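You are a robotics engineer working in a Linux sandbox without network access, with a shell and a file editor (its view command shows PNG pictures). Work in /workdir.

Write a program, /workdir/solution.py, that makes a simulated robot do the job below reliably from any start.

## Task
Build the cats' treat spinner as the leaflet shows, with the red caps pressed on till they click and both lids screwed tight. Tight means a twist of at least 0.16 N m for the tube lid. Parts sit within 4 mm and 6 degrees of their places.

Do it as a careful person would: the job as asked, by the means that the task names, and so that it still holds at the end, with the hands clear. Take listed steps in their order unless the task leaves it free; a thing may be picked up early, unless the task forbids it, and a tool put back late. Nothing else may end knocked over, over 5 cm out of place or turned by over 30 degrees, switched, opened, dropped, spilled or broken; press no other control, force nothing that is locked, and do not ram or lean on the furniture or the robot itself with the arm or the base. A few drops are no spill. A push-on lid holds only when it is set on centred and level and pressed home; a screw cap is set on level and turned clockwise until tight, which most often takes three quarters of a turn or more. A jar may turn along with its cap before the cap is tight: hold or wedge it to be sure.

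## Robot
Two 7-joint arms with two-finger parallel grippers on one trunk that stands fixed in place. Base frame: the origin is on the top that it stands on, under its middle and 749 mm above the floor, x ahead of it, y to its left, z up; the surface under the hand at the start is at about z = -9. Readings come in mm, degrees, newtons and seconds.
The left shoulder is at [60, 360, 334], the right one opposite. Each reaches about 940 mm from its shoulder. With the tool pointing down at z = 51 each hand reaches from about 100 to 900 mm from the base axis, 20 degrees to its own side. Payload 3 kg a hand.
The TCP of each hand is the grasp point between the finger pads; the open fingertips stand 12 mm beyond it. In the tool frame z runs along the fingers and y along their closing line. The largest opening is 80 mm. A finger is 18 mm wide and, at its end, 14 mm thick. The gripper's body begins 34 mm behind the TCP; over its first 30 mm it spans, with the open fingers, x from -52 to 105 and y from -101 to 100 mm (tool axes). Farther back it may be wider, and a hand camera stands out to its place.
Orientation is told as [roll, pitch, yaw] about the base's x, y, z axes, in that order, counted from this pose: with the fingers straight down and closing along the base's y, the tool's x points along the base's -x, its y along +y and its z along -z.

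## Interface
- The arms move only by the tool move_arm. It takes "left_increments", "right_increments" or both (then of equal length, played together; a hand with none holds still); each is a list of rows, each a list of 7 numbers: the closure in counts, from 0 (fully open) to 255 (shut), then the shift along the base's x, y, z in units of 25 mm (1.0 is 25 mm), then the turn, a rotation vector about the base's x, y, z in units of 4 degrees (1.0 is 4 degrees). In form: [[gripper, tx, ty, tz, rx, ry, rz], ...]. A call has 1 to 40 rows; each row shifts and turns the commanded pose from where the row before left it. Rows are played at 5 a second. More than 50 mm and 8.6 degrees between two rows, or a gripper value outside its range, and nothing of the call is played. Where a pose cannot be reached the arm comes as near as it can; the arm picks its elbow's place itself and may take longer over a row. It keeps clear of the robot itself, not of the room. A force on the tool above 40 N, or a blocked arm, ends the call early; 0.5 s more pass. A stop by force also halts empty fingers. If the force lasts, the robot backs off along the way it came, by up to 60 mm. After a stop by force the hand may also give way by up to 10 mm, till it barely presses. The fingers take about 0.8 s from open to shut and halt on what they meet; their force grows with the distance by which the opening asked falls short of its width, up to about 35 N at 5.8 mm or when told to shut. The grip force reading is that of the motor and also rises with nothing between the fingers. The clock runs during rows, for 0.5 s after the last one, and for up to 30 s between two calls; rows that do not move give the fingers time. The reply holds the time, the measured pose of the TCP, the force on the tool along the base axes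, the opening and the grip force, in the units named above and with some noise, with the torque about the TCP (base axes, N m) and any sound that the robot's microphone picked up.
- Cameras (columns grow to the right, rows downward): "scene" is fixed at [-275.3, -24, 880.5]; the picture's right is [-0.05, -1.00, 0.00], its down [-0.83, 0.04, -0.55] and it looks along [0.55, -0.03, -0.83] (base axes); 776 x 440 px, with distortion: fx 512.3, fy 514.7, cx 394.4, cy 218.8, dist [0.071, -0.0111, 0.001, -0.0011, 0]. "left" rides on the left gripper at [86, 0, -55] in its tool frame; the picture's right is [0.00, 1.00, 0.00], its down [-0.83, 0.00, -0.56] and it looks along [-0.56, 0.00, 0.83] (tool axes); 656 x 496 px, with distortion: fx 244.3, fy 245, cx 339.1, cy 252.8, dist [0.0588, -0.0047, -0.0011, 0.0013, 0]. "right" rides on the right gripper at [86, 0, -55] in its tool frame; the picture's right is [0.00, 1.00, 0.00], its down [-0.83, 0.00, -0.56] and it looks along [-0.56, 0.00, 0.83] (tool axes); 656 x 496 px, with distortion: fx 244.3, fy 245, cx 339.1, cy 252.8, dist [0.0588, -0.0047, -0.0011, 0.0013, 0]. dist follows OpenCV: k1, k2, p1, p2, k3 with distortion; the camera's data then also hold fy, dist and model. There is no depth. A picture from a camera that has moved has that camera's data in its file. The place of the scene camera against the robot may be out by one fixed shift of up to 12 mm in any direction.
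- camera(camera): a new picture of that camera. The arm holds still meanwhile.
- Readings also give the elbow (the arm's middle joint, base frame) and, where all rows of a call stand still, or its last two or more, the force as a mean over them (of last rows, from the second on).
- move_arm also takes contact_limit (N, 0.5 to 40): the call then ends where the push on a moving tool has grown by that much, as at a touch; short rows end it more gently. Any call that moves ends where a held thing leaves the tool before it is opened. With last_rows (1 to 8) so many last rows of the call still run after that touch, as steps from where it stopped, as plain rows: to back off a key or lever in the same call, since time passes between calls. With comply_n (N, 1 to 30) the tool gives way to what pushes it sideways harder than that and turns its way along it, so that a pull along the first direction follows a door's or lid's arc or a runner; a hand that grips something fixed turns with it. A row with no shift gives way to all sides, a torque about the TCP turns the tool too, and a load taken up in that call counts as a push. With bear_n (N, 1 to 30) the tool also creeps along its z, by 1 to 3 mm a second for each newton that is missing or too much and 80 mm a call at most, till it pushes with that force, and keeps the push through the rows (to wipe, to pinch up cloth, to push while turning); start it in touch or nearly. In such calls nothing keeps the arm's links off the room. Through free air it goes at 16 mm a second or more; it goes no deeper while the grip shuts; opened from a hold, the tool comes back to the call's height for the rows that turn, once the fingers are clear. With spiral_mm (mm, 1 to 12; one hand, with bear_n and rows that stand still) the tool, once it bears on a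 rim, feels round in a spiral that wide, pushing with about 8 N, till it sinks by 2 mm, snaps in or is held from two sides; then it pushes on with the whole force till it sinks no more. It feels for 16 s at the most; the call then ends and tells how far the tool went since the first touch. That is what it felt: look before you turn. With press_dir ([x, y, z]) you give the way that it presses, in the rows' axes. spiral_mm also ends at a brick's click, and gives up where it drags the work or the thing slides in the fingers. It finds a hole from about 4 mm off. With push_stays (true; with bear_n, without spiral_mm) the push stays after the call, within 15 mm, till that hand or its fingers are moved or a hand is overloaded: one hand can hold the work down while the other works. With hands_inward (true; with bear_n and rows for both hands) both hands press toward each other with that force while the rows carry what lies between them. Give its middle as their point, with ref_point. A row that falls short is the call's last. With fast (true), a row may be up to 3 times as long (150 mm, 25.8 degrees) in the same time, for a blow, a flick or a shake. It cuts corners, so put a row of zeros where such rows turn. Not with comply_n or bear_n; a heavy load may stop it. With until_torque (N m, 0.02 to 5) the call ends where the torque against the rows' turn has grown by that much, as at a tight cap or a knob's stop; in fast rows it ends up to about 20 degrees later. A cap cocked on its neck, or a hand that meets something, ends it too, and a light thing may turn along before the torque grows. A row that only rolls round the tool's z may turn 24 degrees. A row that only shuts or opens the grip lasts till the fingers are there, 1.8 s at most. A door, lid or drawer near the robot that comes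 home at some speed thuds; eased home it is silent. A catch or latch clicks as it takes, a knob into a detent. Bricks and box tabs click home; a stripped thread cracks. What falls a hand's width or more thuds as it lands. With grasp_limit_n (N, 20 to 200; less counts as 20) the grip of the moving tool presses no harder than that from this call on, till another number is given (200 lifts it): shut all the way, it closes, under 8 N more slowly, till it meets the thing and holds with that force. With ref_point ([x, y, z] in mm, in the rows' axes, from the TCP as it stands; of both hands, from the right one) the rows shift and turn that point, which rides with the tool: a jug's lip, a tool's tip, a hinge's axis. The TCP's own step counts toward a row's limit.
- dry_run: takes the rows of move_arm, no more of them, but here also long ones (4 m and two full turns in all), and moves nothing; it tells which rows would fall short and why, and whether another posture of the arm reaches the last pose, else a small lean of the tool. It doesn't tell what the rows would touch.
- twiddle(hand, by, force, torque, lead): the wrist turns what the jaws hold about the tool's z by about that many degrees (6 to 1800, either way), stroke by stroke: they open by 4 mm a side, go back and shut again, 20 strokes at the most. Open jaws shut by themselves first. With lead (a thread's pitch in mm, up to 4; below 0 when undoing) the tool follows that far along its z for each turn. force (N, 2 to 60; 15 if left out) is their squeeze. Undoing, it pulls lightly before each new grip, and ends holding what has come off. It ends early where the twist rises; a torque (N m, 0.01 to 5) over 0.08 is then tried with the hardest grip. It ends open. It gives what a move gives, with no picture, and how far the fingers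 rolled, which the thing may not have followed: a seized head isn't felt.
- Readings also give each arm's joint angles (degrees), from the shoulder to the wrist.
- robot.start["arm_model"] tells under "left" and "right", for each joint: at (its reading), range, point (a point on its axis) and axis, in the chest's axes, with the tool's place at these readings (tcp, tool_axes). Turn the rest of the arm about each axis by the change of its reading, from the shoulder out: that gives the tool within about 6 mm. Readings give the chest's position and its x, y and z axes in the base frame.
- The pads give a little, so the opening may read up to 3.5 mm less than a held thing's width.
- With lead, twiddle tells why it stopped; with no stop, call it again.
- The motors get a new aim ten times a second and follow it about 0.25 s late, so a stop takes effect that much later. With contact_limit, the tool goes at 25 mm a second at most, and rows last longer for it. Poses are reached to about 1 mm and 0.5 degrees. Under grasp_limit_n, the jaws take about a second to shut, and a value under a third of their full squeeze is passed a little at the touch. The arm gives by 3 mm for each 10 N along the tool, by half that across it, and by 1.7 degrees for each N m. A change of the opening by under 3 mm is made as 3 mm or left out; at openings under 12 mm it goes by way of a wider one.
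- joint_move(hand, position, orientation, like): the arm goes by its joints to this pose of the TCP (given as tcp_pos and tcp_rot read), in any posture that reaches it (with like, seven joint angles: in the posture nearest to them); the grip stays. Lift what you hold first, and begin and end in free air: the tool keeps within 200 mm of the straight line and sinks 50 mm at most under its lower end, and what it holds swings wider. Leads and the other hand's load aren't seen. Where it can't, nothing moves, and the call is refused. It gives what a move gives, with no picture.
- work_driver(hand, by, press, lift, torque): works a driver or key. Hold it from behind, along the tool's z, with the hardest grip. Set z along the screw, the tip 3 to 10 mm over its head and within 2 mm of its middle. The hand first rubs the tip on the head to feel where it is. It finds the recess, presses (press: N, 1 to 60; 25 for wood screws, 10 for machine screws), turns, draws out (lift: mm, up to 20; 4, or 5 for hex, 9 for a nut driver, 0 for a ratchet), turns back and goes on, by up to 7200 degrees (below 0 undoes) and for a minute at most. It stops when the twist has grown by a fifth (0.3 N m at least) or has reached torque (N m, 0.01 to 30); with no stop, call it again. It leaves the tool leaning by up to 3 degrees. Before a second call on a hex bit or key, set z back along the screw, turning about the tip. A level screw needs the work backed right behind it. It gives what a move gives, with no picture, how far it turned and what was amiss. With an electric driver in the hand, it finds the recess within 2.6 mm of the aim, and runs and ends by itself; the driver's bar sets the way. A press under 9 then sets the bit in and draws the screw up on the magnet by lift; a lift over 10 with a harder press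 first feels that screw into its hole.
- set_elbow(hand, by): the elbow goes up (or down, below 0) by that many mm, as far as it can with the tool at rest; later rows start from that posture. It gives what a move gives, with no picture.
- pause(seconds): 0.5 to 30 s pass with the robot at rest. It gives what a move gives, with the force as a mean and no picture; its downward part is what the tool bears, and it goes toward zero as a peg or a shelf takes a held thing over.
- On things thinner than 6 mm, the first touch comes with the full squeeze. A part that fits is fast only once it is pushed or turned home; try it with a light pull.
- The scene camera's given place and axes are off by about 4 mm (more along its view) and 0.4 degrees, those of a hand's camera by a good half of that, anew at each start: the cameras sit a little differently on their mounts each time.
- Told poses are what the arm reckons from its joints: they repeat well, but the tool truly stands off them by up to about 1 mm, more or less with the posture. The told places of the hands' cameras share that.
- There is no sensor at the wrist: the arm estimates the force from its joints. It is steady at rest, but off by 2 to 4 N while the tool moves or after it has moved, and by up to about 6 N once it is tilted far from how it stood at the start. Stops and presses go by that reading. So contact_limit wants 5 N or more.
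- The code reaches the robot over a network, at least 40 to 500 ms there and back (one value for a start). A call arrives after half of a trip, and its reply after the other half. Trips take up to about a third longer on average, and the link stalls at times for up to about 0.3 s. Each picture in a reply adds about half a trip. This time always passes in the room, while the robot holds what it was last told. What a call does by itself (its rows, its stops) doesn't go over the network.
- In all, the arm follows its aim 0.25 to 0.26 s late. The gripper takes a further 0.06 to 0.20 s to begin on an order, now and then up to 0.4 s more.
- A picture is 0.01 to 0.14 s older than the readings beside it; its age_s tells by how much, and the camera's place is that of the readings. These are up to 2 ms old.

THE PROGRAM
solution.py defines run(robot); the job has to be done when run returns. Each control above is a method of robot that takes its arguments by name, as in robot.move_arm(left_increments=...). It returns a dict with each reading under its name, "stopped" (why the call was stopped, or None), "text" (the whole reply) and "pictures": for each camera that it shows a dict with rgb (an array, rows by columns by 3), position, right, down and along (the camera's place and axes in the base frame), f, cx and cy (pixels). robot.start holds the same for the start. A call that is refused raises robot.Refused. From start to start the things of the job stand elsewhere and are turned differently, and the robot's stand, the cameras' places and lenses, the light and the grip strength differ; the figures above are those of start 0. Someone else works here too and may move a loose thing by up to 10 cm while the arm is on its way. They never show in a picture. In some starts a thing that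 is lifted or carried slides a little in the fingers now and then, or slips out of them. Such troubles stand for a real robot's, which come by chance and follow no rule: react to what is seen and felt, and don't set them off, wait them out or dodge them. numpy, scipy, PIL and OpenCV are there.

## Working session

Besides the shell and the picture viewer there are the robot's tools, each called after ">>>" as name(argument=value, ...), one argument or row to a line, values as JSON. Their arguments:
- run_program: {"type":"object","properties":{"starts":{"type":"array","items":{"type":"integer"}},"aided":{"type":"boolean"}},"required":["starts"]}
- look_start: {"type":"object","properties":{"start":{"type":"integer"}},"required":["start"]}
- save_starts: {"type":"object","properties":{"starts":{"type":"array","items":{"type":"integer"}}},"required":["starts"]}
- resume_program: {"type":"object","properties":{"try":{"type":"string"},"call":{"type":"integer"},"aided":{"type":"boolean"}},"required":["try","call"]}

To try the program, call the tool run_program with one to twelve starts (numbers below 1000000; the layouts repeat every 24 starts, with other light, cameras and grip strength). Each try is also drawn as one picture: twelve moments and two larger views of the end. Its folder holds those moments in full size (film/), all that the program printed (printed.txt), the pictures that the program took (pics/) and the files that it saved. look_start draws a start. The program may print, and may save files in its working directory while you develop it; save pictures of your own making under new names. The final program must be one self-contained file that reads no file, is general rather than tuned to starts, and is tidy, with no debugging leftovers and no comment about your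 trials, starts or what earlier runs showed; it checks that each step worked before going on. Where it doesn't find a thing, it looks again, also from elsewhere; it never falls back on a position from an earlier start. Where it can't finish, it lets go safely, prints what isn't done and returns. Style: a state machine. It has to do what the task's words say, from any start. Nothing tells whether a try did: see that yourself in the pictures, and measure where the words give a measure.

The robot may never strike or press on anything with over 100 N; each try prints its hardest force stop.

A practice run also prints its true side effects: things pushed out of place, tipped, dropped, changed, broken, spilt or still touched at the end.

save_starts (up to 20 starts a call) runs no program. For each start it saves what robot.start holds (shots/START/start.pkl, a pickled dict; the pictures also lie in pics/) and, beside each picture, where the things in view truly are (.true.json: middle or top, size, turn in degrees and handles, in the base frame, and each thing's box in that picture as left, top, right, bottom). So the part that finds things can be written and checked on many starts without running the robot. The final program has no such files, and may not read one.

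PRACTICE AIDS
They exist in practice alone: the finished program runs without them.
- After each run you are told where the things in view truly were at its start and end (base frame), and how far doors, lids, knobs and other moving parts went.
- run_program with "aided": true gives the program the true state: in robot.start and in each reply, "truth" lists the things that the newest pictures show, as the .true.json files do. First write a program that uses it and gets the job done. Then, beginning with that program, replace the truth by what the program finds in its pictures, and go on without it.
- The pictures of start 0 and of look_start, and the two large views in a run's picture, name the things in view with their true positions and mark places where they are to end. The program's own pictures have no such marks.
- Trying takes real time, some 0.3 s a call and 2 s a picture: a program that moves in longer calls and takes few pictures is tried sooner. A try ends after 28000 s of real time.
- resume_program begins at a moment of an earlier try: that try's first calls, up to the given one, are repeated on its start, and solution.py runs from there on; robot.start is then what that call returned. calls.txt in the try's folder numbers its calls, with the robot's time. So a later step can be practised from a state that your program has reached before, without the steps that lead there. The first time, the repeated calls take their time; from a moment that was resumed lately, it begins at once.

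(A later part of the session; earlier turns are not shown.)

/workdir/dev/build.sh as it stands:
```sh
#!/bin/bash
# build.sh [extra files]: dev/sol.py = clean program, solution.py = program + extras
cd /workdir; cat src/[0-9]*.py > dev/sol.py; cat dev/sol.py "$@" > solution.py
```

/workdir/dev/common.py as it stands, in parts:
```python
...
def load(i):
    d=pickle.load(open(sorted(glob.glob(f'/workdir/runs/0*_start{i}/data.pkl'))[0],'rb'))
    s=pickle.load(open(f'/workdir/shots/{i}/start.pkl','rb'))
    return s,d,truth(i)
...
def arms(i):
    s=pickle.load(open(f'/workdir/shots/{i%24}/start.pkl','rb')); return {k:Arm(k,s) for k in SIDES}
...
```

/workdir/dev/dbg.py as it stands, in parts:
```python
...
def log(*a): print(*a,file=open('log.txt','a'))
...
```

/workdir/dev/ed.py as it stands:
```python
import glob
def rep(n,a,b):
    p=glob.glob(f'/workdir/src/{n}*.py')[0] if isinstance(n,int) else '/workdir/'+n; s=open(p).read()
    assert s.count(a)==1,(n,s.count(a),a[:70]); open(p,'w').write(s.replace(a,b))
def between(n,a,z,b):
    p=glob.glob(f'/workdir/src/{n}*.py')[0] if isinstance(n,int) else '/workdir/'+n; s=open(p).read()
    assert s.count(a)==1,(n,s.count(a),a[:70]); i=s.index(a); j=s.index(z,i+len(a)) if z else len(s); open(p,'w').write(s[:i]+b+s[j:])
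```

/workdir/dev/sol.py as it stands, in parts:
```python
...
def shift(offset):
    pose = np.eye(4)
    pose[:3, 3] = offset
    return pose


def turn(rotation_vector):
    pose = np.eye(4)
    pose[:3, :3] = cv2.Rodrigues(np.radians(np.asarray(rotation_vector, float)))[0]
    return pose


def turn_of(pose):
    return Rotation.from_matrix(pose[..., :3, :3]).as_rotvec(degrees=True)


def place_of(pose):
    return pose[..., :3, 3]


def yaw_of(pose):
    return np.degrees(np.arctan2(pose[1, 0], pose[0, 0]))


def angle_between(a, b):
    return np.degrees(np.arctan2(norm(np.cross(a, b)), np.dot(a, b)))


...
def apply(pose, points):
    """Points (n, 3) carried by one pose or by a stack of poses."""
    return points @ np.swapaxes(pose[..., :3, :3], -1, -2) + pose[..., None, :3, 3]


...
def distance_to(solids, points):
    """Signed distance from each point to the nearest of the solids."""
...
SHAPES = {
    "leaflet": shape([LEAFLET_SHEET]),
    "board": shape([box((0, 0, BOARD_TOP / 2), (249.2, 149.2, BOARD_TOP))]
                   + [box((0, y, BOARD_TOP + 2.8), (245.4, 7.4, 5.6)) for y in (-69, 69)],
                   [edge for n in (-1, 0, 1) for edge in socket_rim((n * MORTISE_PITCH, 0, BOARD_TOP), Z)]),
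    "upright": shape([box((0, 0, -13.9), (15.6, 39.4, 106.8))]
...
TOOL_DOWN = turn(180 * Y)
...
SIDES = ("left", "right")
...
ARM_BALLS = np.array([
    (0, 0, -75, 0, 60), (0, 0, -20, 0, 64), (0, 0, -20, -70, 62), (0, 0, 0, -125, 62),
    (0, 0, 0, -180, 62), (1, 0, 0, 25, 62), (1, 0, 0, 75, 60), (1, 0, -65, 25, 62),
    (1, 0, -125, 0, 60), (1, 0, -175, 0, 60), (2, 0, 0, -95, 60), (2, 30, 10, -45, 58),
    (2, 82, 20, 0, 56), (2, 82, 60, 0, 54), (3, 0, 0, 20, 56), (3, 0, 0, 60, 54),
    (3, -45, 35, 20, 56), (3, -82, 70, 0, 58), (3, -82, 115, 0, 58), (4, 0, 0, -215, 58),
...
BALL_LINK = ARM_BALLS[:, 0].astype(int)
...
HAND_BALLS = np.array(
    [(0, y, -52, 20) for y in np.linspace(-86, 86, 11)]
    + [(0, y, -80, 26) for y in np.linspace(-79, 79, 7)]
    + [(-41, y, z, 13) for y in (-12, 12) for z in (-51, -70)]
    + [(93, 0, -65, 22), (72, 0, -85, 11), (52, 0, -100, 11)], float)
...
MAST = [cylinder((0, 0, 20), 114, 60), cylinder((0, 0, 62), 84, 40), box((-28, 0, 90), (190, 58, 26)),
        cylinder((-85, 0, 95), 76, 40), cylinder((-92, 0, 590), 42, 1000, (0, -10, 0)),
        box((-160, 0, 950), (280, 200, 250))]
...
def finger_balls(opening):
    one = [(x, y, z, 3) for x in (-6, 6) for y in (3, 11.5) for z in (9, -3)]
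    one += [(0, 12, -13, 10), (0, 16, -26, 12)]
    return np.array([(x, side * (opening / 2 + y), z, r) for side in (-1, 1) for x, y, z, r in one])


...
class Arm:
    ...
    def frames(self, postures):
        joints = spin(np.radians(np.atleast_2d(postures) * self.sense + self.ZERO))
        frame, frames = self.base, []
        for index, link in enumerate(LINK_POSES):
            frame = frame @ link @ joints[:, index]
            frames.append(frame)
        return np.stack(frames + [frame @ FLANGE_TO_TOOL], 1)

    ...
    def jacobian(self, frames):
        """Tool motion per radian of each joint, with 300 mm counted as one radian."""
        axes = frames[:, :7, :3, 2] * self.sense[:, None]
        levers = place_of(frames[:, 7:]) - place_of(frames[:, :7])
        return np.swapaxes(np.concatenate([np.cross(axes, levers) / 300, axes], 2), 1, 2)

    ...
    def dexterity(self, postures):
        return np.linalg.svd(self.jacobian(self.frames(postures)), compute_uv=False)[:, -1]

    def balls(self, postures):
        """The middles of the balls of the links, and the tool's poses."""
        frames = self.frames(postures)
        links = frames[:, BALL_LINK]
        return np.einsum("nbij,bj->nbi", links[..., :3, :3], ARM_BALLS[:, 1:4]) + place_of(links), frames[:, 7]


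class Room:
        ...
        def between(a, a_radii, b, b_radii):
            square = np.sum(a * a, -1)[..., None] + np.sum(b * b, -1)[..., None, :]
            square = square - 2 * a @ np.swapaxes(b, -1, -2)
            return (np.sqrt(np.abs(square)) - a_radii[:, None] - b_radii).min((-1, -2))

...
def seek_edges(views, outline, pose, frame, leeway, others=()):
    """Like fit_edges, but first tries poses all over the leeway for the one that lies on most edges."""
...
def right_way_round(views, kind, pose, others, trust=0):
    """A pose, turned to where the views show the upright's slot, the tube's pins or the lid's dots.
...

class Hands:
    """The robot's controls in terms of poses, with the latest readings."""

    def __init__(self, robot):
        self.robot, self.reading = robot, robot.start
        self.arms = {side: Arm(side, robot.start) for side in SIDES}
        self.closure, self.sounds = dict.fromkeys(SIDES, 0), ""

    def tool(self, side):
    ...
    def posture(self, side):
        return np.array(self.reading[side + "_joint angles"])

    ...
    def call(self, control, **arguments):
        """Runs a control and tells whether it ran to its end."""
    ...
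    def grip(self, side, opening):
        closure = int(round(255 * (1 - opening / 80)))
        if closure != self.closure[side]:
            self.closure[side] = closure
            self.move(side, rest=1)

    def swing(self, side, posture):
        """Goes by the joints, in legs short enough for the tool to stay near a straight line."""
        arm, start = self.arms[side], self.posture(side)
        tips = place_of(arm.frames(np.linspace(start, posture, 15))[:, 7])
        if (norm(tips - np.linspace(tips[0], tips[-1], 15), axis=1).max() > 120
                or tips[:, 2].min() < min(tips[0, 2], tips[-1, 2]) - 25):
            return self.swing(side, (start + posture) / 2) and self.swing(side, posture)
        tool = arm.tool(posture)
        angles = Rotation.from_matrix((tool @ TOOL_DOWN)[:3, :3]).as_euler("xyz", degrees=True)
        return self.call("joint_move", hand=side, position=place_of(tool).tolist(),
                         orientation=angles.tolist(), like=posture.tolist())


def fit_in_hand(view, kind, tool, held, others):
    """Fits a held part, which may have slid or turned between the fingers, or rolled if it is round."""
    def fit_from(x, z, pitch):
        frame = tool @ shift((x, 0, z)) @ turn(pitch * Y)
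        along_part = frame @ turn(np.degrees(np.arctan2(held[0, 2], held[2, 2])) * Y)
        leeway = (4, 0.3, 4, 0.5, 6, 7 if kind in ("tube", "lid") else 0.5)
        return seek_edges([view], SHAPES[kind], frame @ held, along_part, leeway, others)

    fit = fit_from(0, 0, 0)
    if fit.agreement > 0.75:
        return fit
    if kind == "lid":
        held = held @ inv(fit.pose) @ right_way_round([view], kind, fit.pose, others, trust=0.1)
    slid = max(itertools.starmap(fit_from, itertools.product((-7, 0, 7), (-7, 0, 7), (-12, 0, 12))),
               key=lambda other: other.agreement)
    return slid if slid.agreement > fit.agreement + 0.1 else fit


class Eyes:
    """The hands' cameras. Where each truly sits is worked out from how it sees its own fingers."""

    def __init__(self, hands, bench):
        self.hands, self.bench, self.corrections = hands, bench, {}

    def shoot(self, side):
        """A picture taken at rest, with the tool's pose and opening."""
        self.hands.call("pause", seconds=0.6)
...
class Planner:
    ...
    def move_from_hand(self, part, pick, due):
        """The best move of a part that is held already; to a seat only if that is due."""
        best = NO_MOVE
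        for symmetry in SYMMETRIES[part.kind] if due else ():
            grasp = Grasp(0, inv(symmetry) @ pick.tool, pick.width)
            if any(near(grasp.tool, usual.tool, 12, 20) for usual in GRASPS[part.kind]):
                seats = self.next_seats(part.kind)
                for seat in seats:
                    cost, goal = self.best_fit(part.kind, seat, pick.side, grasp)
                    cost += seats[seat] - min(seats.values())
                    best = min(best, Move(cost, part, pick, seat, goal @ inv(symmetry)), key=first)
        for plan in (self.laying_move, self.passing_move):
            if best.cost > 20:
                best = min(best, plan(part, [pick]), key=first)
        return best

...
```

```bash
cd /workdir/dev && cat > e.py <<'E'
from ed import *
between(65,'def fit_in_hand','class Eyes',
'''def fit_in_hand(view, kind, tool, held, others):
    """Fits a held part, which may have slid or turned between the fingers, or rolled if it is round."""
    def fit_from(x, z, pitch, roll=0):
        frame = tool @ shift((x, 0, z)) @ turn(pitch * Y)
        along_part = frame @ turn(np.degrees(np.arctan2(held[0, 2], held[2, 2])) * Y)
        leeway = (4, 0.3, 4, 0.5, 6, 7 if kind in ("tube", "lid") else 0.5)
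        return seek_edges([view], SHAPES[kind], frame @ held @ turn(roll * Z), along_part, leeway, others)

    def roll_of(pose):
        """The roll of a lid tells where its dots are, and matters for nothing else."""
        return yaw_of(inv(tool @ held) @ pose) * (kind == "lid")

    fit = fit_from(0, 0, 0)
    if fit.agreement < 0.75:
        roll = roll_of(right_way_round([view], kind, fit.pose, others, trust=0.1))
        slid = max(itertools.starmap(fit_from, itertools.product((-7, 0, 7), (-7, 0, 7), (-12, 0, 12), [roll])),
                   key=lambda other: other.agreement)
        fit = slid if slid.agreement > fit.agreement + 0.1 else fit
    return fit._replace(pose=fit.pose @ turn(-roll_of(fit.pose) * Z))


''')
rep(70,'for plan in (self.laying_move, self.passing_move):','for plan in (self.passing_move, self.laying_move):')
between(60,'        angles = Rotation.from_matrix',None,
'''        return self.call("joint_move", hand=side, position=place_of(tool).tolist(),
                         orientation=orientation_of(tool).tolist(), like=posture.tolist())


''')
rep(60,'class Hands:','''def orientation_of(tool):
    """Roll, pitch and yaw, as the robot tells them."""
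    yaw = yaw_of(tool @ TOOL_DOWN)
    rest = turn(-yaw * Z) @ tool @ TOOL_DOWN
    return np.append(np.degrees(np.arctan2([-rest[1, 2], -rest[2, 0]], [rest[1, 1], rest[0, 0]])), yaw)


class Hands:''')
E
python e.py && ./build.sh dev/dbg.py && python -c "
from sol import *
r=np.random.default_rng(0)
for a in list(r.uniform(-180,180,(5,3)))+[(20,90,50),(10,-90,-100)]:
    P=np.eye(4);P[:3,:3]=Rotation.from_euler('xyz',a,degrees=True).as_matrix(); o=orientation_of(P@TOOL_DOWN); print(np.abs(Rotation.from_euler('xyz',o,degrees=True).as_matrix()-P[:3,:3]).max())
"
```

```text
2.220446049250313e-16
1.1102230246251565e-16
3.3306690738754696e-16
4.440892098500626e-16
1.1102230246251565e-16
4.440892098500626e-16
2.220446049250313e-16
```

>>> run_program(
  starts=[100],
  aided=true,
)

```text
start 100: the program ran to its end; ended at 566 s after 361 calls; force stops 0; side effects: none; picture: runs/031_start100/film.png
truly, at the start (base frame, mm): spinner board middle [381.0, -165.0, 11.0], turned -50.0 degrees; slotted upright middle [150.0, 192.0, 2.0], turned 35.0 degrees; slotted upright middle [213.0, 101.0, 2.0], turned 46.0 degrees; slotted upright middle [234.0, -48.0, 2.0], turned 60.0 degrees; treat tube middle [405.0, -381.0, 42.0], turned -50.0 degrees; treat tube middle [672.0, -389.0, 42.0], turned -41.0 degrees; end cap middle [128.0, -95.0, 3.0], turned 34.0 degrees; end cap middle [392.0, 13.0, 3.0], turned 30.0 degrees; end cap middle [2.0, 112.0, 3.0], turned 43.0 degrees; tube lid middle [222.0, -180.0, 2.0], turned -118.0 degrees; tube lid middle [457.0, -479.0, 2.0], turned -40.0 degrees; leaflet middle [672.0, -104.0, 127.0], turned -61.0 degrees
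truly, at the end (base frame, mm): spinner board middle [381.0, -165.0, 11.0], turned -50.0 degrees; slotted upright middle [432.0, -225.0, 69.0], turned 130.0 degrees; slotted upright middle [331.0, -105.0, 69.0], turned 130.0 degrees; slotted upright middle [381.0, -165.0, 69.0], turned 130.0 degrees; treat tube middle [407.0, -195.0, 100.0], turned 130.0 degrees; treat tube middle [356.0, -135.0, 100.0], turned 130.0 degrees; end cap middle [432.0, -225.0, 136.0], turned -50.0 degrees; end cap middle [381.0, -165.0, 136.0], turned -50.0 degrees; end cap middle [277.0, -20.0, 3.0], turned 163.0 degrees; tube lid middle [222.0, -180.0, 2.0], turned -118.0 degrees; tube lid middle [457.0, -479.0, 2.0], turned -40.0 degrees
Not done: 1 of the 3 caps clicked on.
Not done: 2 of the 2 lids screwed tight.
The last setback: the left arm finds no way.
```

```bash
cd /workdir && dev/L 031_start100 | tail -60 | cut -c1-200
```

```text
 #298 REFUSED left [346 -125 262] [56 3 9 131 -49 39 -39] [23 -2 31 139 -154 -25 -98] it found no way there; nothing moved
 #298 REFUSED left [380 -162 271] [33 8 24 128 -78 19 -43] [23 -2 31 139 -154 -25 -98] it found no way there; nothing moved
 #298 REFUSED left [386 -160 270] [43 7 14 128 -75 19 -46] [23 -2 31 139 -154 -25 -98] it found no way there; nothing moved
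 #298 REFUSED left [374 -165 264] [23 9 34 128 -82 19 -41] [23 -2 31 139 -154 -25 -98] it found no way there; nothing moved
 #299 REFUSED left [427 -125 267] [48 6 3 129 -65 19 -36] [18 -4 27 142 -138 -25 -75] it found no way there; nothing moved
#298 521s CARRY (6) SETBACK the left arm finds no way
#299 523s REPLAN (0) cap left seat 2 cost 0.7 slant 15 open 62 at False
 #300 REFUSED left [331 -105 192] [45 6 14 140 -11 20 -161] [31 -9 16 136 -150 -33 -60] it found no way there; nothing moved
 #300 REFUSED left [300 -147 304] [49 -1 4 138 -78 -7 -113] [31 -9 16 136 -150 -33 -60] it found no way there; nothing moved
 #300 REFUSED left [300 -151 305] [60 -1 -7 138 -74 -7 -115] [31 -9 16 136 -150 -33 -60] it found no way there; nothing moved
 #300 REFUSED left [303 -157 298] [72 0 -17 138 -69 -6 -119] [31 -9 16 136 -150 -33 -60] it found no way there; nothing moved
 #300 REFUSED left [331 -105 192] [45 6 14 140 -11 20 -161] [31 -9 16 136 -150 -33 -60] it found no way there; nothing moved
 #300 REFUSED left [300 -147 304] [49 -1 4 138 -78 -7 -113] [31 -9 16 136 -150 -33 -60] it found no way there; nothing moved
 #300 REFUSED left [300 -151 305] [60 -1 -7 138 -74 -7 -115] [31 -9 16 136 -150 -33 -60] it found no way there; nothing moved
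 #300 REFUSED left [303 -157 298] [72 0 -17 138 -69 -6 -119] [31 -9 16 136 -150 -33 -60] it found no way there; nothing moved
#299 523s CARRY (2) SETBACK the left arm finds no way
#300 525s REPLAN (2) cap left seat None cost 4.1 slant 15 open 62 at False to [240. 0. 2.4]
 #301 REFUSED left [306 -130 273] [59 -2 -2 140 -77 6 -19] [59 -9 -8 134 -160 -33 -50] it found no way there; nothing moved
 #301 REFUSED left [306 -132 273] [70 -2 -14 140 -75 6 -20] [59 -9 -8 134 -160 -33 -50] it found no way there; nothing moved
 #301 REFUSED left [295 -45 199] [38 -4 24 148 -29 30 1] [59 -9 -8 134 -160 -33 -50] it found no way there; nothing moved
 #301 REFUSED left [293 -142 350] [78 -9 -21 137 -94 4 -25] [59 -9 -8 134 -160 -33 -50] it found no way there; nothing moved
 #302 REFUSED left [240 0 124] [58 5 4 146 6 44 12] [58 -10 -16 148 -133 -15 -46] it found no way there; nothing moved
 #302 REFUSED left [240 0 124] [82 5 -19 146 9 44 10] [58 -10 -16 148 -133 -15 -46] it found no way there; nothing moved
 #302 REFUSED left [240 0 124] [36 6 26 146 3 44 14] [58 -10 -16 148 -133 -15 -46] it found no way there; nothing moved
 #302 REFUSED left [322 24 205] [85 -7 -30 146 -17 48 -7] [58 -10 -16 148 -133 -15 -46] it found no way there; nothing moved
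#301 528s CARRY (6) SETBACK the left arm finds no way
#302 530s REPLAN (2) cap left seat None cost 4.1 slant 15 open 62 at False to [240. 0. 2.4]
 #303 REFUSED left [324 -87 251] [49 -4 5 144 -78 11 -23] [43 -13 0 143 -145 -22 -30] it found no way there; nothing moved
 #303 REFUSED left [326 -84 245] [38 -4 16 144 -79 11 -22] [43 -13 0 143 -145 -22 -30] it found no way there; nothing moved
 #303 REFUSED left [268 -43 182] [59 -3 0 151 -105 15 -22] [43 -13 0 143 -145 -22 -30] it found no way there; nothing moved
 #303 REFUSED left [258 21 165] [99 -10 -39 156 -33 34 -23] [43 -13 0 143 -145 -22 -30] it found no way there; nothing moved
 #304 REFUSED left [240 0 124] [56 5 10 146 -10 43 -17] [45 -14 0 155 -110 -6 -35] it found no way there; nothing moved
 #304 REFUSED left [240 0 124] [33 6 32 146 -14 44 -14] [45 -14 0 155 -110 -6 -35] it found no way there; nothing moved
 #304 REFUSED left [240 0 124] [76 5 -11 146 -8 43 -18] [45 -14 0 155 -110 -6 -35] it found no way there; nothing moved
 #304 REFUSED left [240 0 124] [103 6 -37 146 -4 43 -21] [45 -14 0 155 -110 -6 -35] it found no way there; nothing moved
#303 535s CARRY (7) SETBACK the left arm finds no way
#304 537s REPLAN (2) cap left seat None cost 4.3 slant 15 open 62 at False to [280. 100. 2.4]
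 #305 REFUSED left [369 -12 260] [23 -13 24 153 -58 10 -8] [5 -23 38 149 -119 -22 -18] it found no way there; nothing moved
 #305 REFUSED left [366 -15 269] [34 -13 12 153 -59 10 -7] [5 -23 38 149 -119 -22 -18] it found no way there; nothing moved
 #305 REFUSED left [373 -7 250] [10 -14 37 153 -57 10 -9] [5 -23 38 149 -119 -22 -18] it found no way there; nothing moved
 #305 REFUSED left [363 -18 276] [46 -14 0 153 -60 10 -6] [5 -23 38 149 -119 -22 -18] it found no way there; nothing moved
 #305 REFUSED left [369 -12 260] [23 -13 24 153 -58 10 -8] [5 -23 38 149 -119 -22 -18] it found no way there; nothing moved
 #305 REFUSED left [366 -15 269] [34 -13 12 153 -59 10 -7] [5 -23 38 149 -119 -22 -18] it found no way there; nothing moved
 #305 REFUSED left [373 -7 250] [10 -14 37 153 -57 10 -9] [5 -23 38 149 -119 -22 -18] it found no way there; nothing moved
 #305 REFUSED left [363 -18 276] [46 -14 0 153 -60 10 -6] [5 -23 38 149 -119 -22 -18] it found no way there; nothing moved
#304 537s CARRY (4) SETBACK the left arm finds no way
#305 541s REPLAN (2) cap left seat None cost 4.3 slant 15 open 62 at False to [340. 180. 2.4]
 #306 REFUSED left [414 31 271] [16 -15 22 153 -62 8 -12] [3 -25 40 148 -120 -24 -16] it found no way there; nothing moved
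 #306 REFUSED left [411 28 279] [27 -15 10 153 -64 8 -11] [3 -25 40 148 -120 -24 -16] it found no way there; nothing moved
 #306 REFUSED left [416 35 260] [5 -15 34 153 -60 8 -13] [3 -25 40 148 -120 -24 -16] it found no way there; nothing moved
 #306 REFUSED left [409 26 290] [41 -16 -4 153 -66 9 -9] [3 -25 40 148 -120 -24 -16] it found no way there; nothing moved
 #306 REFUSED left [414 31 271] [16 -15 22 153 -62 8 -12] [3 -25 40 148 -120 -24 -16] it found no way there; nothing moved
 #306 REFUSED left [411 28 279] [27 -15 10 153 -64 8 -11] [3 -25 40 148 -120 -24 -16] it found no way there; nothing moved
 #306 REFUSED left [416 35 260] [5 -15 34 153 -60 8 -13] [3 -25 40 148 -120 -24 -16] it found no way there; nothing moved
 #306 REFUSED left [409 26 290] [41 -16 -4 153 -66 9 -9] [3 -25 40 148 -120 -24 -16] it found no way there; nothing moved
#305 541s CARRY (4) SETBACK the left arm finds no way
 #307 mv [273.6 2.4 23.1] F [-1.2 0.2 2.8] o 46.2 h 14.8 ["touch
FINAL fitted 7 setbacks 7 moves 15
FINAL truth u 0.9/0/0 u 0.3/0/0 u 0.0/0/0 t 0.9/0/0 t 0.1/0/0 c 0.9/0/0 c 0.0/0/0 c 166.9/0/33 l 199.7/0/0 l 321.3/0/0
#313 565s FINISH (18) 
```

```bash
cd /workdir && dev/L 031_start100 | head -n -60 | tail -32 | cut -c1-200; python - <<'E'
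import pickle,numpy as np
S=pickle.load(open('/workdir/runs/031_start100/states.pkl','rb'))
for n in range(284,301):
    if ('call',n) in S:
        c,k,R=S['call',n]; print(n,c,np.rint(R['left_tcp_pos']),np.rint(R['left_tcp_rot']),np.rint(R['left_joint angles']),np.rint(k.get('like',0)))
s=pickle.load(open('/workdir/shots/0/start.pkl','rb')); print(s['arm_model']['left']['range'])
E
```

```text
 #219 held [0.5 -0.1 0.2] [0.1 -0. -0.1] ag ['0.76/218', '0.72/389'] err[-0.3 0.3 -0.8] tilt0 board [0.1 0.1 -0.5] err[0.5 -0.8 -0.9] tilt0
 #221 mv [356.5 -135.9 128.9] F [1.2 -1.7 2.3] o 44.0 h 0.4
#226 398s CHECK (2) 0.78/203 [-0.9 0.2 -0.4] [-0. -0.1 -0.4] err[0.3 -1. -0.9] tilt0
#226 398s CHOOSE (1) cap left seat 1 cost 0.8 slant 0 open 62 at [388.2 11.2 3.1]
 #232 loose cap ([3.3, 1.6, -0.1]), 0.4) err[-0.5 -0.2 0.1] tilt0
 #235 loose cap ([0.1, 0.4, -0.3]), 0.0) err[-0.4 0.2 -0.2] tilt0
 #236 mv [390.9 13.2 8.8] F [0.6 -1.4 -0.5] o 62.0
 #242 held [-0.3 0.1 0.1] [0.1 1.3 -0.1] ag ['1.00/42', '0.78/678'] err[-0. -0.2 -0.1] tilt0 board [-0.5 0.7 0.7] err[0. -0.1 -0.2] tilt0
 #244 mv [380.2 -164.7 157.9] F [1.1 -1.6 -1.3] o 46.2 h 16.0
 #246 held [0.7 0.1 -0.4] [-0.1 -0.4 0. ] ag ['0.95/42', '0.77/592'] err[-0.6 0.2 0.4] tilt2 board [0.3 0.1 -0.1] err[0.3 -0. -0.4] tilt0
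 #248 mv [381.7 -165.6 143. ] F [0. -1.6 5.2] o 46.2 h 1.6
 #249 mv [381.8 -166.1 141.8] F [-1.4 -0.8 11.8] o 46.4 h 0.4 ['heard: snap']
#250 436s PRESS (5) 
#254 440s CHECK (2) 0.94/70 [0.7 -0.2 -0.2] [-0.1 -0.8 -0.2] err[0.3 -0. -0.4] tilt0
#254 440s CHOOSE (1) cap right seat 0 cost 4.7 slant 30 open 62 at [126.4 -97.1 3.1]
 #261 loose cap ([0.6, 1.3, -0. ]), -1.1) err[-1. -0.9 0.1] tilt0
 #264 loose cap ([0.5, 0.2, -0.1]), -0.4) err[-0.5 -0.6 -0. ] tilt0
 #265 mv [127.9 -95. 11.1] F [-0.1 -1.2 1.6] o 62.0
 #271 held [-0.8 0.3 0.6] [-0.1 -1.2 -0.2] ag ['1.00/50', '0.80/886'] err[-0. -0.3 -1.1] tilt0 board [-0.6 0.5 -0.5] err[-0.3 0.5 -0.9] tilt0
 #273 mv [431.5 -224.6 159.9] F [1.5 -0.9 2.2] o 46.2 h 15.9
 #275 held [0.4 -0. -0.2] [0.1 -0.3 -0. ] ag ['1.00/50', '0.81/662'] err[0.2 -0.3 -0.7] tilt1 board [-0.1 -0.3 0.5] err[-0.4 0.3 -0.4] tilt0
 #277 mv [431. -224.7 145. ] F [0.8 -0.8 5.1] o 46.2 h 0.9
 #278 mv [432. -225.4 143.7] F [1.1 -2.2 13.1] o 46.2 h -0.4 ['heard: snap']
#279 477s PRESS (4) 
#283 481s CHECK (3) 0.99/78 [0.7 0.3 -0.8] [0.2 0.2 -0.1] err[-1.2 0.6 -0.4] tilt0
#283 481s CHOOSE (13) cap left seat 2 cost 7.6 slant 15 open 62 at [0.9 110.2 3.2]
 #290 loose cap ([1.3, 1.8, -0.1]), -0.3) err[0.2 0. 0.1] tilt0
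 #293 loose cap ([-0.2, 0.1, -0.2]), -0.5) err[0.1 0.1 -0.1] tilt0
 #294 mv [2.2 111.9 9.7] F [0.6 -2.4 -1.1] o 62.4
 #297 REFUSED left [300 -58 210] [37 0 12 142 -113 -4 -84] [23 7 34 151 -151 -23 -108] it found no way there; nothing moved
 #297 REFUSED left [154 -42 200] [38 -5 28 145 -141 -12 -93] [23 7 34 151 -151 -23 -108] it found no way there; nothing moved
 #298 REFUSED left [374 -165 264] [23 9 34 128 -82 19 -41] [23 -2 31 139 -154 -25 -98] it found no way there; nothing moved
284 joint_move [181. 304. 704.] [  0.  11. -25.] [ 24. -44.   0.  95.   0. 140.  -1.] [ 25. -44.   0.  95.   0. 140.   0.]
285 move_arm [181. 304. 704.] [  0.  11. -25.] [ 24. -44.   0.  95.   0. 140.  -1.] 0.0
286 joint_move [542.  87. 569.] [ 60.  58. -94.] [ 25. -18.  17. 123. -76.  59. -53.] [ 24. -18.  17. 123. -76.  59. -53.]
287 joint_move [408. -76. 304.] [-37.  49. 107.] [  29.   -5.   21.  137. -114.   18.  -80.] [  24.   -5.   26.  137. -114.   18.  -79.]
288 joint_move [127.  79. 125.] [-0. 15. 43.] [  28.    7.   30.  151. -150.  -23. -107.] [  24.    7.   34.  151. -152.  -23. -105.]
289 pause [127.  79. 125.] [ 0. 15. 43.] [  28.    7.   30.  151. -150.  -23. -106.] 0.0
291 move_arm [  2. 112.  50.] [-0. 15. 43.] [  23.   22.   50.  163. -138.    5. -109.] 0.0
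292 pause [  2. 112.  50.] [ 0. 15. 43.] [  23.   22.   50.  163. -138.    5. -109.] 0.0
294 move_arm [  2. 112.  10.] [-0. 15. 42.] [  26.   34.   44.  160. -143.   14. -111.] 0.0
295 move_arm [  2. 112.  10.] [-0. 15. 42.] [  26.   34.   44.  160. -143.   14. -111.] 0.0
296 move_arm [128.  82. 125.] [-0. 15. 42.] [  23.    7.   34.  151. -151.  -23. -108.] 0.0
297 joint_move [228.   9. 209.] [-16.  14.  48.] [  23.   -2.   31.  139. -154.  -25.  -98.] [  16.   -2.   37.  140. -152.  -25. -100.]
298 joint_move [258.  12. 225.] [-3. 26. 94.] [  18.   -4.   27.  142. -138.  -25.  -75.] [  23.   -4.   23.  142. -140.  -25.  -74.]
299 move_arm [258.  12. 280.] [-3. 26. 94.] [  31.   -9.   16.  136. -150.  -33.  -60.] 0.0
300 move_arm [259.  12. 290.] [-3. 26. 94.] [  59.   -9.   -8.  134. -160.  -33.  -50.] 0.0
[[-164.0, 164.0], [-99.0, 99.0], [-164.0, 164.0], [6.0, 174.0], [-164.0, 164.0], [-33.0, 179.0], [-209.0, 119.0]]
```

```bash
cd /workdir/dev && cat > t42.py <<'E'
from common import *
import re
A=arms(4)['left']; AR=arms(4)['right']
def feat(a,b):
    Q=np.linspace(a,b,21); L,T=A.balls(Q); tips=place_of(T); r=ARM_BALLS[:,4]
    H=apply(T,np.vstack([HAND_BALLS,finger_balls(46)])[:,:3])
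    mast=(distance_to(MAST,L)-r).min(); tr=BALL_LINK<=1; wr=BALL_LINK>=4
    own=(norm(L[:,wr][:,:,None]-L[:,tr][:,None],axis=3)-r[wr][:,None]-r[tr]).min()
    tilt=[angle_between(t[:3,2],-Z) for t in T]
    return 'dev %3.0f sink %3.0f mast %3.0f/%3.0f own %3.0f dex %.2f tilt %d %d %d'%(norm(tips-np.linspace(tips[0],tips[-1],21),axis=1).max(),min(tips[0,2],tips[-1,2])-tips[:,2].min(),mast,distance_to(MAST,H).min(),own,A.dexterity(Q).min(),tilt[0],max(tilt),tilt[-1])
S=pickle.load(open('/workdir/runs/031_start100/states.pkl','rb')); seen=set()
for l in open('/workdir/runs/031_start100/log.txt'):
    if 'REFUSED' in l:
        p,b,a=[np.array(x.split(),float) for x in re.findall(r'\[([^\]]*)\]',l)]
        k=(l.split()[0],round(b[4]/25))
        if k not in seen: print('REF',l.split()[0],a.astype(int),b.astype(int),feat(a,b))
        seen.add(k)
last=None
for n in range(283,314):
    if ('call',n) in S:
        c,k,R=S['call',n]; q=np.array(R['left_joint angles'])
        if c=='joint_move' and k['hand']=='left': print('ok ',n,last.astype(int),q.astype(int),feat(last,q),np.rint(R['right_joint angles'])[:0])
        last=q
E
python t42.py
```

```text
REF #297 [  23    7   34  151 -151  -23 -108] [  37    0   12  142 -113   -4  -84] dev  24 sink   0 mast 145/ 67 own 115 dex 0.01 tilt 15 36 36
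REF #297 [  23    7   34  151 -151  -23 -108] [  38   -5   28  145 -141  -12  -93] dev  11 sink   0 mast 116/ 62 own 115 dex 0.03 tilt 15 30 30
REF #298 [  23   -2   31  139 -154  -25  -98] [ 23   9  34 128 -82  19 -41] dev  53 sink   0 mast 194/160 own 146 dex 0.01 tilt 22 45 42
REF #298 [  23   -2   31  139 -154  -25  -98] [ 56   3   9 131 -49  39 -39] dev  96 sink   0 mast 169/155 own 146 dex 0.01 tilt 22 46 32
REF #299 [  18   -4   27  142 -138  -25  -75] [ 48   6   3 129 -65  19 -36] dev  52 sink   0 mast 197/179 own 140 dex 0.00 tilt 26 44 39
REF #300 [  31   -9   16  136 -150  -33  -60] [  45    6   14  140  -11   20 -161] dev 117 sink   0 mast 193/186 own 144 dex 0.00 tilt 26 45 14
REF #300 [  31   -9   16  136 -150  -33  -60] [  49   -1    4  138  -78   -7 -113] dev  37 sink   0 mast 196/185 own 148 dex 0.00 tilt 26 45 44
REF #301 [  59   -9   -8  134 -160  -33  -50] [ 59  -2  -2 140 -77   6 -19] dev  55 sink   0 mast 188/185 own 144 dex 0.01 tilt 26 45 40
REF #301 [  59   -9   -8  134 -160  -33  -50] [ 38  -4  24 148 -29  30   1] dev 121 sink   0 mast 174/174 own 128 dex 0.02 tilt 26 45 17
REF #301 [  59   -9   -8  134 -160  -33  -50] [ 78  -9 -21 137 -94   4 -25] dev  39 sink   0 mast 190/187 own 150 dex 0.03 tilt 26 51 51
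REF #302 [  58  -10  -16  148 -133  -15  -46] [ 58   5   4 146   6  44  12] dev 111 sink   0 mast 179/143 own 128 dex 0.03 tilt 33 38 15
REF #302 [  58  -10  -16  148 -133  -15  -46] [ 85  -7 -30 146 -17  48  -7] dev 102 sink   0 mast 214/214 own 128 dex 0.04 tilt 33 41 11
REF #303 [  43  -13    0  143 -145  -22  -30] [ 49  -4   5 144 -78  11 -23] dev  35 sink   0 mast 196/235 own 136 dex 0.03 tilt 33 43 39
REF #303 [  43  -13    0  143 -145  -22  -30] [  59   -3    0  151 -105   15  -22] dev  26 sink   0 mast 128/166 own 121 dex 0.04 tilt 33 39 38
REF #303 [  43  -13    0  143 -145  -22  -30] [ 99 -10 -39 156 -33  34 -23] dev  99 sink   0 mast 157/147 own 110 dex 0.04 tilt 33 43 11
REF #304 [  45  -14    0  155 -110   -6  -35] [ 56   5  10 146 -10  43 -17] dev  75 sink   0 mast 143/108 own 112 dex 0.04 tilt 37 37 14
REF #304 [  45  -14    0  155 -110   -6  -35] [ 33   6  32 146 -14  44 -14] dev  75 sink   0 mast 142/110 own 112 dex 0.04 tilt 37 37 15
REF #305 [   5  -23   38  149 -119  -22  -18] [ 23 -13  24 153 -58  10  -8] dev  38 sink   0 mast 173/231 own 116 dex 0.02 tilt 37 44 36
REF #306 [   3  -25   40  148 -120  -24  -16] [ 16 -15  22 153 -62   8 -12] dev  42 sink   0 mast 166/231 own 116 dex 0.01 tilt 37 46 39
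REF #306 [   3  -25   40  148 -120  -24  -16] [ 27 -15  10 153 -64   8 -11] dev  45 sink   0 mast 166/231 own 116 dex 0.01 tilt 37 46 39
ok  286 [ 24 -44   0  95   0 139   0] [ 24 -18  16 122 -76  58 -52] dev  97 sink   0 mast 179/223 own 176 dex 0.47 tilt 10 74 74 []
ok  287 [ 24 -18  16 122 -76  58 -52] [  28   -5   21  136 -113   18  -79] dev  48 sink   0 mast 184/321 own 151 dex 0.22 tilt 74 76 57 []
ok  288 [  28   -5   21  136 -113   18  -79] [  27    6   30  151 -150  -22 -106] dev  53 sink   0 mast 141/ 65 own 119 dex 0.02 tilt 57 57 14 []
ok  297 [  23    7   34  151 -150  -22 -107] [  22   -1   31  139 -153  -25  -98] dev   7 sink   0 mast 143/ 77 own 114 dex 0.13 tilt 15 21 21 []
ok  298 [  22   -1   31  139 -153  -25  -98] [  17   -4   27  141 -138  -25  -75] dev   2 sink   0 mast 194/159 own 141 dex 0.13 tilt 21 26 26 []
ok  301 [  58   -9   -8  134 -159  -32  -49] [  58  -10  -16  147 -133  -14  -46] dev   8 sink   0 mast 212/192 own 128 dex 0.07 tilt 26 34 34 []
ok  303 [  43  -13    0  142 -144  -21  -30] [  45  -14    0  155 -109   -5  -35] dev  11 sink   0 mast 207/218 own 111 dex 0.04 tilt 34 38 37 []
ok  310 [  22    2   33  148 -161    8   24] [  22   -9   25  134 -120   40   18] dev  43 sink   0 mast 169/161 own 121 dex 0.14 tilt 37 81 81 []
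ok  311 [  22   -9   25  134 -120   40   18] [ 21 -21  18 121 -79  72  11] dev  39 sink   0 mast 178/425 own 155 dex 0.37 tilt 81 89 83 []
ok  312 [ 21 -21  18 121 -79  72  11] [ 24 -44   0  95   0 139   0] dev  76 sink   0 mast 174/223 own 178 dex 0.48 tilt 83 83 10 []
```

```bash
cd /workdir/dev && cat > t43.py <<'E'
from common import *
import re
AA=arms(4)
def feat(side,a,b):
    A=AA[side]; Q=np.linspace(a,b,21); T=A.frames(Q)[:,7]; g=T[:,2,:3]
    r=turn_of(inv(T[0])@T[-1]); sl=max(norm(turn_of(inv(T[0]@turn(r*i/20))@t)) for i,t in enumerate(T))
    ga=[angle_between(x,g[0]) for x in g]; gb=[angle_between(x,g[-1]) for x in g]
    J=A.jacobian(A.frames(Q))
    return np.array([norm(r),sl,ga[-1],max(ga),max(np.minimum(ga,gb)),max(np.add(ga,gb))-ga[-1],A.dexterity(Q).min()*100])
OK=[];NO=[]
for d in sorted(glob.glob('/workdir/runs/0[23]*')):
    try: S=pickle.load(open(d+'/states.pkl','rb'))
    except: continue
    last=None
    for n in sorted(k[1] for k in S if isinstance(k,tuple) and k[0]=='call'):
        c,k,R=S['call',n]
        if c=='joint_move' and last and not R['stopped']:
            s=k['hand']; OK.append((last[s+'_grip_force']>12 and last[s+'_opening']>10,feat(s,np.array(last[s+'_joint angles']),np.array(R[s+'_joint angles']))))
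        last=R
    for l in open(d+'/log.txt'):
        if 'REFUSED' in l and 'no way' in l:
            x=re.findall(r'\[([^\]]*)\]',l)
            if len(x)!=3: continue
            p,b,a=[np.array(y.split(),float) for y in x]; n=int(l.split()[0][1:]); s=l.split()[2]
            if len(b)!=7 or s not in SIDES: continue
            m=max([k[1] for k in S if isinstance(k,tuple) and k[0]=='call' and k[1]<n],default=None)
            if m is None: continue
            R=S['call',m][2]; NO.append((R[s+'_grip_force']>12 and R[s+'_opening']>10,feat(s,np.array(R[s+'_joint angles']),b),d[-12:],n))
np.set_printoptions(precision=0)
H=np.array([f for h,f in OK if h]); print(len(OK),len(H))
print('turn slerpdev gEnd gMax gMin excess dex')
for c in (1,4,5): print(H[np.argsort(-H[:,c])[:4]])
print(H[np.argsort(-(H[:,3]-H[:,2]))[:5]]); print(H[np.argsort(H[:,6])[:6]])
seen=set()
for h,f,d,n in NO:
    k=(d,n,int(f[1]/8))
    if h and k not in seen: print(d,n,f)
    seen.add(k)
E
python t43.py
```

```text
1637 222
turn slerpdev gEnd gMax gMin excess dex
[[170. 180.  28.  28.  18.  10.  43.]
 [149. 179.  90. 102.  59.  42.  26.]
 [163. 179.  82.  82.  56.  34.  27.]
 [168. 177.  85.  85.  51.  19.  48.]]
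[[149. 179.  90. 102.  59.  42.  26.]
 [122.  26.  94.  94.  58.  28.  45.]
 [163. 179.  82.  82.  56.  34.  27.]
 [ 88.  41.  88.  89.  53.  22.  39.]]
[[168. 175.  32.  44.  43.  55.  28.]
 [149. 179.  90. 102.  59.  42.  26.]
 [163. 179.  82.  82.  56.  34.  27.]
 [122.  26.  94.  94.  58.  28.  45.]]
[[149. 179.  90. 102.  59.  42.  26.]
 [168. 175.  32.  44.  43.  55.  28.]
 [ 80.  11.   1.  12.  11.  22.  36.]
 [ 84. 172.  33.  42.  24.  23.  28.]
 [169.   9.   7.  14.   7.  14.  37.]]
[[31.  2. 13. 13.  7.  1.  4.]
 [40.  2. 16. 16.  8.  0.  7.]
 [44.  0. 17. 17.  9.  0. 13.]
 [19.  0. 16. 16.  8.  0. 13.]
 [57.  2.  7.  7.  4.  1. 18.]
 [30.  1. 24. 24. 12.  0. 18.]]
s/025_start6 92 [82.  4. 81. 81. 39.  0. 26.]
s/025_start7 36 [180. 179.  94.  94.  59.  29.  30.]
/027_start19 321 [132. 176.  78.  96.  83.  97.  20.]
/027_start19 321 [132. 180.  77.  89.  75.  76.  28.]
031_start100 297 [74.  2. 22. 22. 12.  3.  1.]
031_start100 298 [135.   4.  48.  48.  30.  13.   1.]
031_start100 298 [163.  11.  39.  43.  31.  25.   1.]
031_start100 299 [115.   5.  36.  36.  22.  10.   1.]
031_start100 300 [37. 24. 12. 19. 19. 37.  0.]
031_start100 300 [26.  8. 19. 19.  9.  2.  0.]
031_start100 300 [27.  9. 19. 20.  9.  2.  0.]
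031_start100 301 [111.   7.  45.  45.  27.  10.   1.]
031_start100 301 [175.  19.  34.  45.  35.  38.   2.]
031_start100 302 [179. 180.  21.  33.  31.  42.   3.]
031_start100 302 [150.  16.  24.  28.  26.  30.   4.]
031_start100 303 [70.  6. 26. 26. 15.  5.  3.]
031_start100 303 [113.  19.  25.  28.  27.  32.   4.]
031_start100 304 [106.  11.  28.  28.  18.  12.   4.]
031_start100 305 [77.  6. 30. 30. 18.  7.  2.]
031_start100 306 [76.  6. 28. 28. 16.  6.  1.]
031_start100 306 [79.  8. 33. 33. 20.  9.  2.]
```

```bash
cd /workdir/dev && sed -i '/^np.set_printoptions/,$d' t43.py && sed -i "s/np.array(R\[s+'_joint angles'\]))))$/np.array(R[s+'_joint angles'])),np.array(last[s+'_joint angles']),np.array(R[s+'_joint angles']),R['time']-last['time'],d[-12:],n))/" t43.py && cat >> t43.py <<'E'
np.set_printoptions(precision=0)
for h,f,a,b,t,d,n in OK:
    if f[6]<6 or min(a[5],b[5])<0: print(int(h),d,n,a.astype(int),b.astype(int),f[[1,6]],'%.1f'%t)
print('refused empty')
for h,f,d,n in NO:
    if not h and f[6]<6: print(d,n,f)
E
python t43.py; grep -h "REFUSED" ../runs/0[23]*/log.txt | sed 's/.*\] //' | sort | uniq -c; grep -n "joint_move" ../runs/031_start100/calls.txt | tail -14 | head -8
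```

```text
0 s/022_start9 159 [-38 -14  91 154 -13  80  28] [-88  66  93 157 -36  87  69] [7. 2.] 3.3
0 /027_start12 160 [38 71 -3 29 62 99 72] [ 32  13  -2  62  31 120  36] [3. 3.] 2.5
0 s/028_start7 174 [  6 -30  62 169  49  37  52] [-37  -1  92 147  -5  35 -51] [6. 3.] 4.2
0 s/028_start7 175 [-37  -1  92 147  -5  35 -51] [ -55   49   95  158  -67   55 -172] [10.  2.] 3.9
0 s/029_start2 163 [ -64   32   99  161 -103   27  -72] [ -43    9   86  158 -130    0  -66] [ 2. 10.] 1.4
0 s/029_start2 164 [ -43    9   86  158 -130    0  -66] [ -22  -11   72  156 -155  -29  -61] [2. 1.] 1.4
0 s/029_start2 167 [ -23  -12   73  156 -156  -29  -61] [ -41  -13   78  155 -152  -30  -17] [ 0. 11.] 1.9
0 s/029_start2 170 [ -41  -13   78  155 -152  -30  -17] [ -21  -19   56  140 -113   13  -15] [ 2. 12.] 8.2
0 s/029_start5 268 [ 29 -11   0 158  35   4 -87] [  -9    3   59  147  118  -24 -137] [7. 1.] 2.8
0 s/029_start5 269 [  -9    3   59  147  118  -24 -137] [ -34   12   70  147  156  -30 -153] [ 2. 11.] 1.7
0 s/029_start5 272 [ -34   12   70  147  156  -30 -153] [ -1 -17  52 162  38  23  25] [23.  0.] 5.3
0 031_start100 288 [  28   -5   21  136 -113   18  -79] [  27    6   30  151 -150  -22 -106] [3. 2.] 1.7
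1 031_start100 297 [  23    7   34  151 -150  -22 -107] [  22   -1   31  139 -153  -25  -98] [ 0. 13.] 1.5
1 031_start100 298 [  22   -1   31  139 -153  -25  -98] [  17   -4   27  141 -138  -25  -75] [ 0. 13.] 2.2
1 031_start100 301 [  58   -9   -8  134 -159  -32  -49] [  58  -10  -16  147 -133  -14  -46] [2. 7.] 3.9
1 031_start100 303 [  43  -13    0  142 -144  -21  -30] [  45  -14    0  155 -109   -5  -35] [2. 4.] 4.7
refused empty
     85  it found no way there; nothing moved
     34 joint_move was refused: it found no way there; nothing moved
259:259 448.9 s joint_move
268:268 462.3 s joint_move
269:269 463.6 s joint_move
284:284 496.4 s joint_move
286:286 500.1 s joint_move
287:287 501.9 s joint_move
288:288 503.6 s joint_move
297:297 518.5 s joint_move
```

```bash
cd /workdir && cat > dev/x1.py <<'E'

def run(robot):
    H=Hands(robot); H.closure['left']=255; A=H.arms['left']; np.set_printoptions(precision=0,suppress=True)
    def t(name,d,back=True):
        a=H.posture('left'); b=a+d
        try:
            H.swing('left',b); print(name,'ok',H.posture('left')-b)
            if back: H.swing('left',a)
            return True
        except Setback as e: print(name,'NO',H.posture('left'),str(e)[24:] if 'no way' not in str(e) else '')
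    print(H.posture('left'))
    D=np.array([13,10,-18,5,58,32,4.])
    t('all',D); t('j5',D*(0,0,0,0,1,0,0)); t('j6',D*(0,0,0,0,0,1,0)); t('j1-4',D*(1,1,1,1,0,0,0)); t('j6 big',np.array([0,0,0,0,0,70,0.])); t('half',D/2); t('.75',D*.75)
    a=H.posture('left')
    for i in range(4): t('step',D/4,False)
    t('back',a-H.posture('left'),False)
    H.grip('left',80); t('all empty',D if H.posture('left')[5]<-10 else -D)
E
dev/build.sh dev/x1.py
```

```text
(no output)
```

>>> resume_program(
  try="031_start100",
  call=305,
  aided=true,
)

```text
start 100: the program ran to its end; ended at 557 s after 19 calls; force stops 0; side effects: none; picture: runs/032_start100/film.png
truly, at the start (base frame, mm): spinner board middle [381.0, -165.0, 11.0], turned -50.0 degrees; slotted upright middle [150.0, 192.0, 2.0], turned 35.0 degrees; slotted upright middle [213.0, 101.0, 2.0], turned 46.0 degrees; slotted upright middle [234.0, -48.0, 2.0], turned 60.0 degrees; treat tube middle [405.0, -381.0, 42.0], turned -50.0 degrees; treat tube middle [672.0, -389.0, 42.0], turned -41.0 degrees; end cap middle [128.0, -95.0, 3.0], turned 34.0 degrees; end cap middle [392.0, 13.0, 3.0], turned 30.0 degrees; end cap middle [2.0, 112.0, 3.0], turned 43.0 degrees; tube lid middle [222.0, -180.0, 2.0], turned -118.0 degrees; tube lid middle [457.0, -479.0, 2.0], turned -40.0 degrees; leaflet middle [672.0, -104.0, 127.0], turned -61.0 degrees
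truly, at the end (base frame, mm): spinner board middle [381.0, -165.0, 11.0], turned -50.0 degrees; slotted upright middle [432.0, -225.0, 69.0], turned 130.0 degrees; slotted upright middle [331.0, -105.0, 69.0], turned 130.0 degrees; slotted upright middle [381.0, -165.0, 69.0], turned 130.0 degrees; treat tube middle [407.0, -195.0, 100.0], turned 130.0 degrees; treat tube middle [356.0, -135.0, 100.0], turned 130.0 degrees; end cap middle [432.0, -225.0, 136.0], turned -50.0 degrees; end cap middle [381.0, -165.0, 136.0], turned -50.0 degrees; end cap middle [370.0, 158.0, 3.0], turned 55.0 degrees; tube lid middle [222.0, -180.0, 2.0], turned -118.0 degrees; tube lid middle [457.0, -479.0, 2.0], turned -40.0 degrees; leaflet middle [672.0, -104.0, 127.0], turned -61.0 degrees
[   1.  -26.   41.  148. -119.  -25.  -17.]
all NO [   1.  -26.   41.  148. -119.  -25.  -17.] 
j5 ok [ 0.  0.  0.  0.  0.  0. -1.]
j6 ok [-0.  0.  0. -0.  0. -0. -0.]
j1-4 ok [-0.  0. -0.  0.  1. -0. -1.]
j6 big ok [ 1.  0. -1. -0.  0.  0. -0.]
half NO [  -0.  -26.   43.  148. -118.  -25.  -17.] 
.75 NO [  -0.  -26.   43.  148. -118.  -25.  -17.] 
step ok [ 1.  0. -1. -0. -1.  1.  1.]
step ok [ 1.  1. -1. -1. -2.  1.  2.]
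step ok [-2. -0.  2.  0.  1. -1. -1.]
step ok [-1.  0.  1. -0. -0. -0.  1.]
back NO [ 12. -15.  26. 152. -63.   7. -11.] 
all empty ok [-1. -0.  1.  0.  1. -0. -1.]
```

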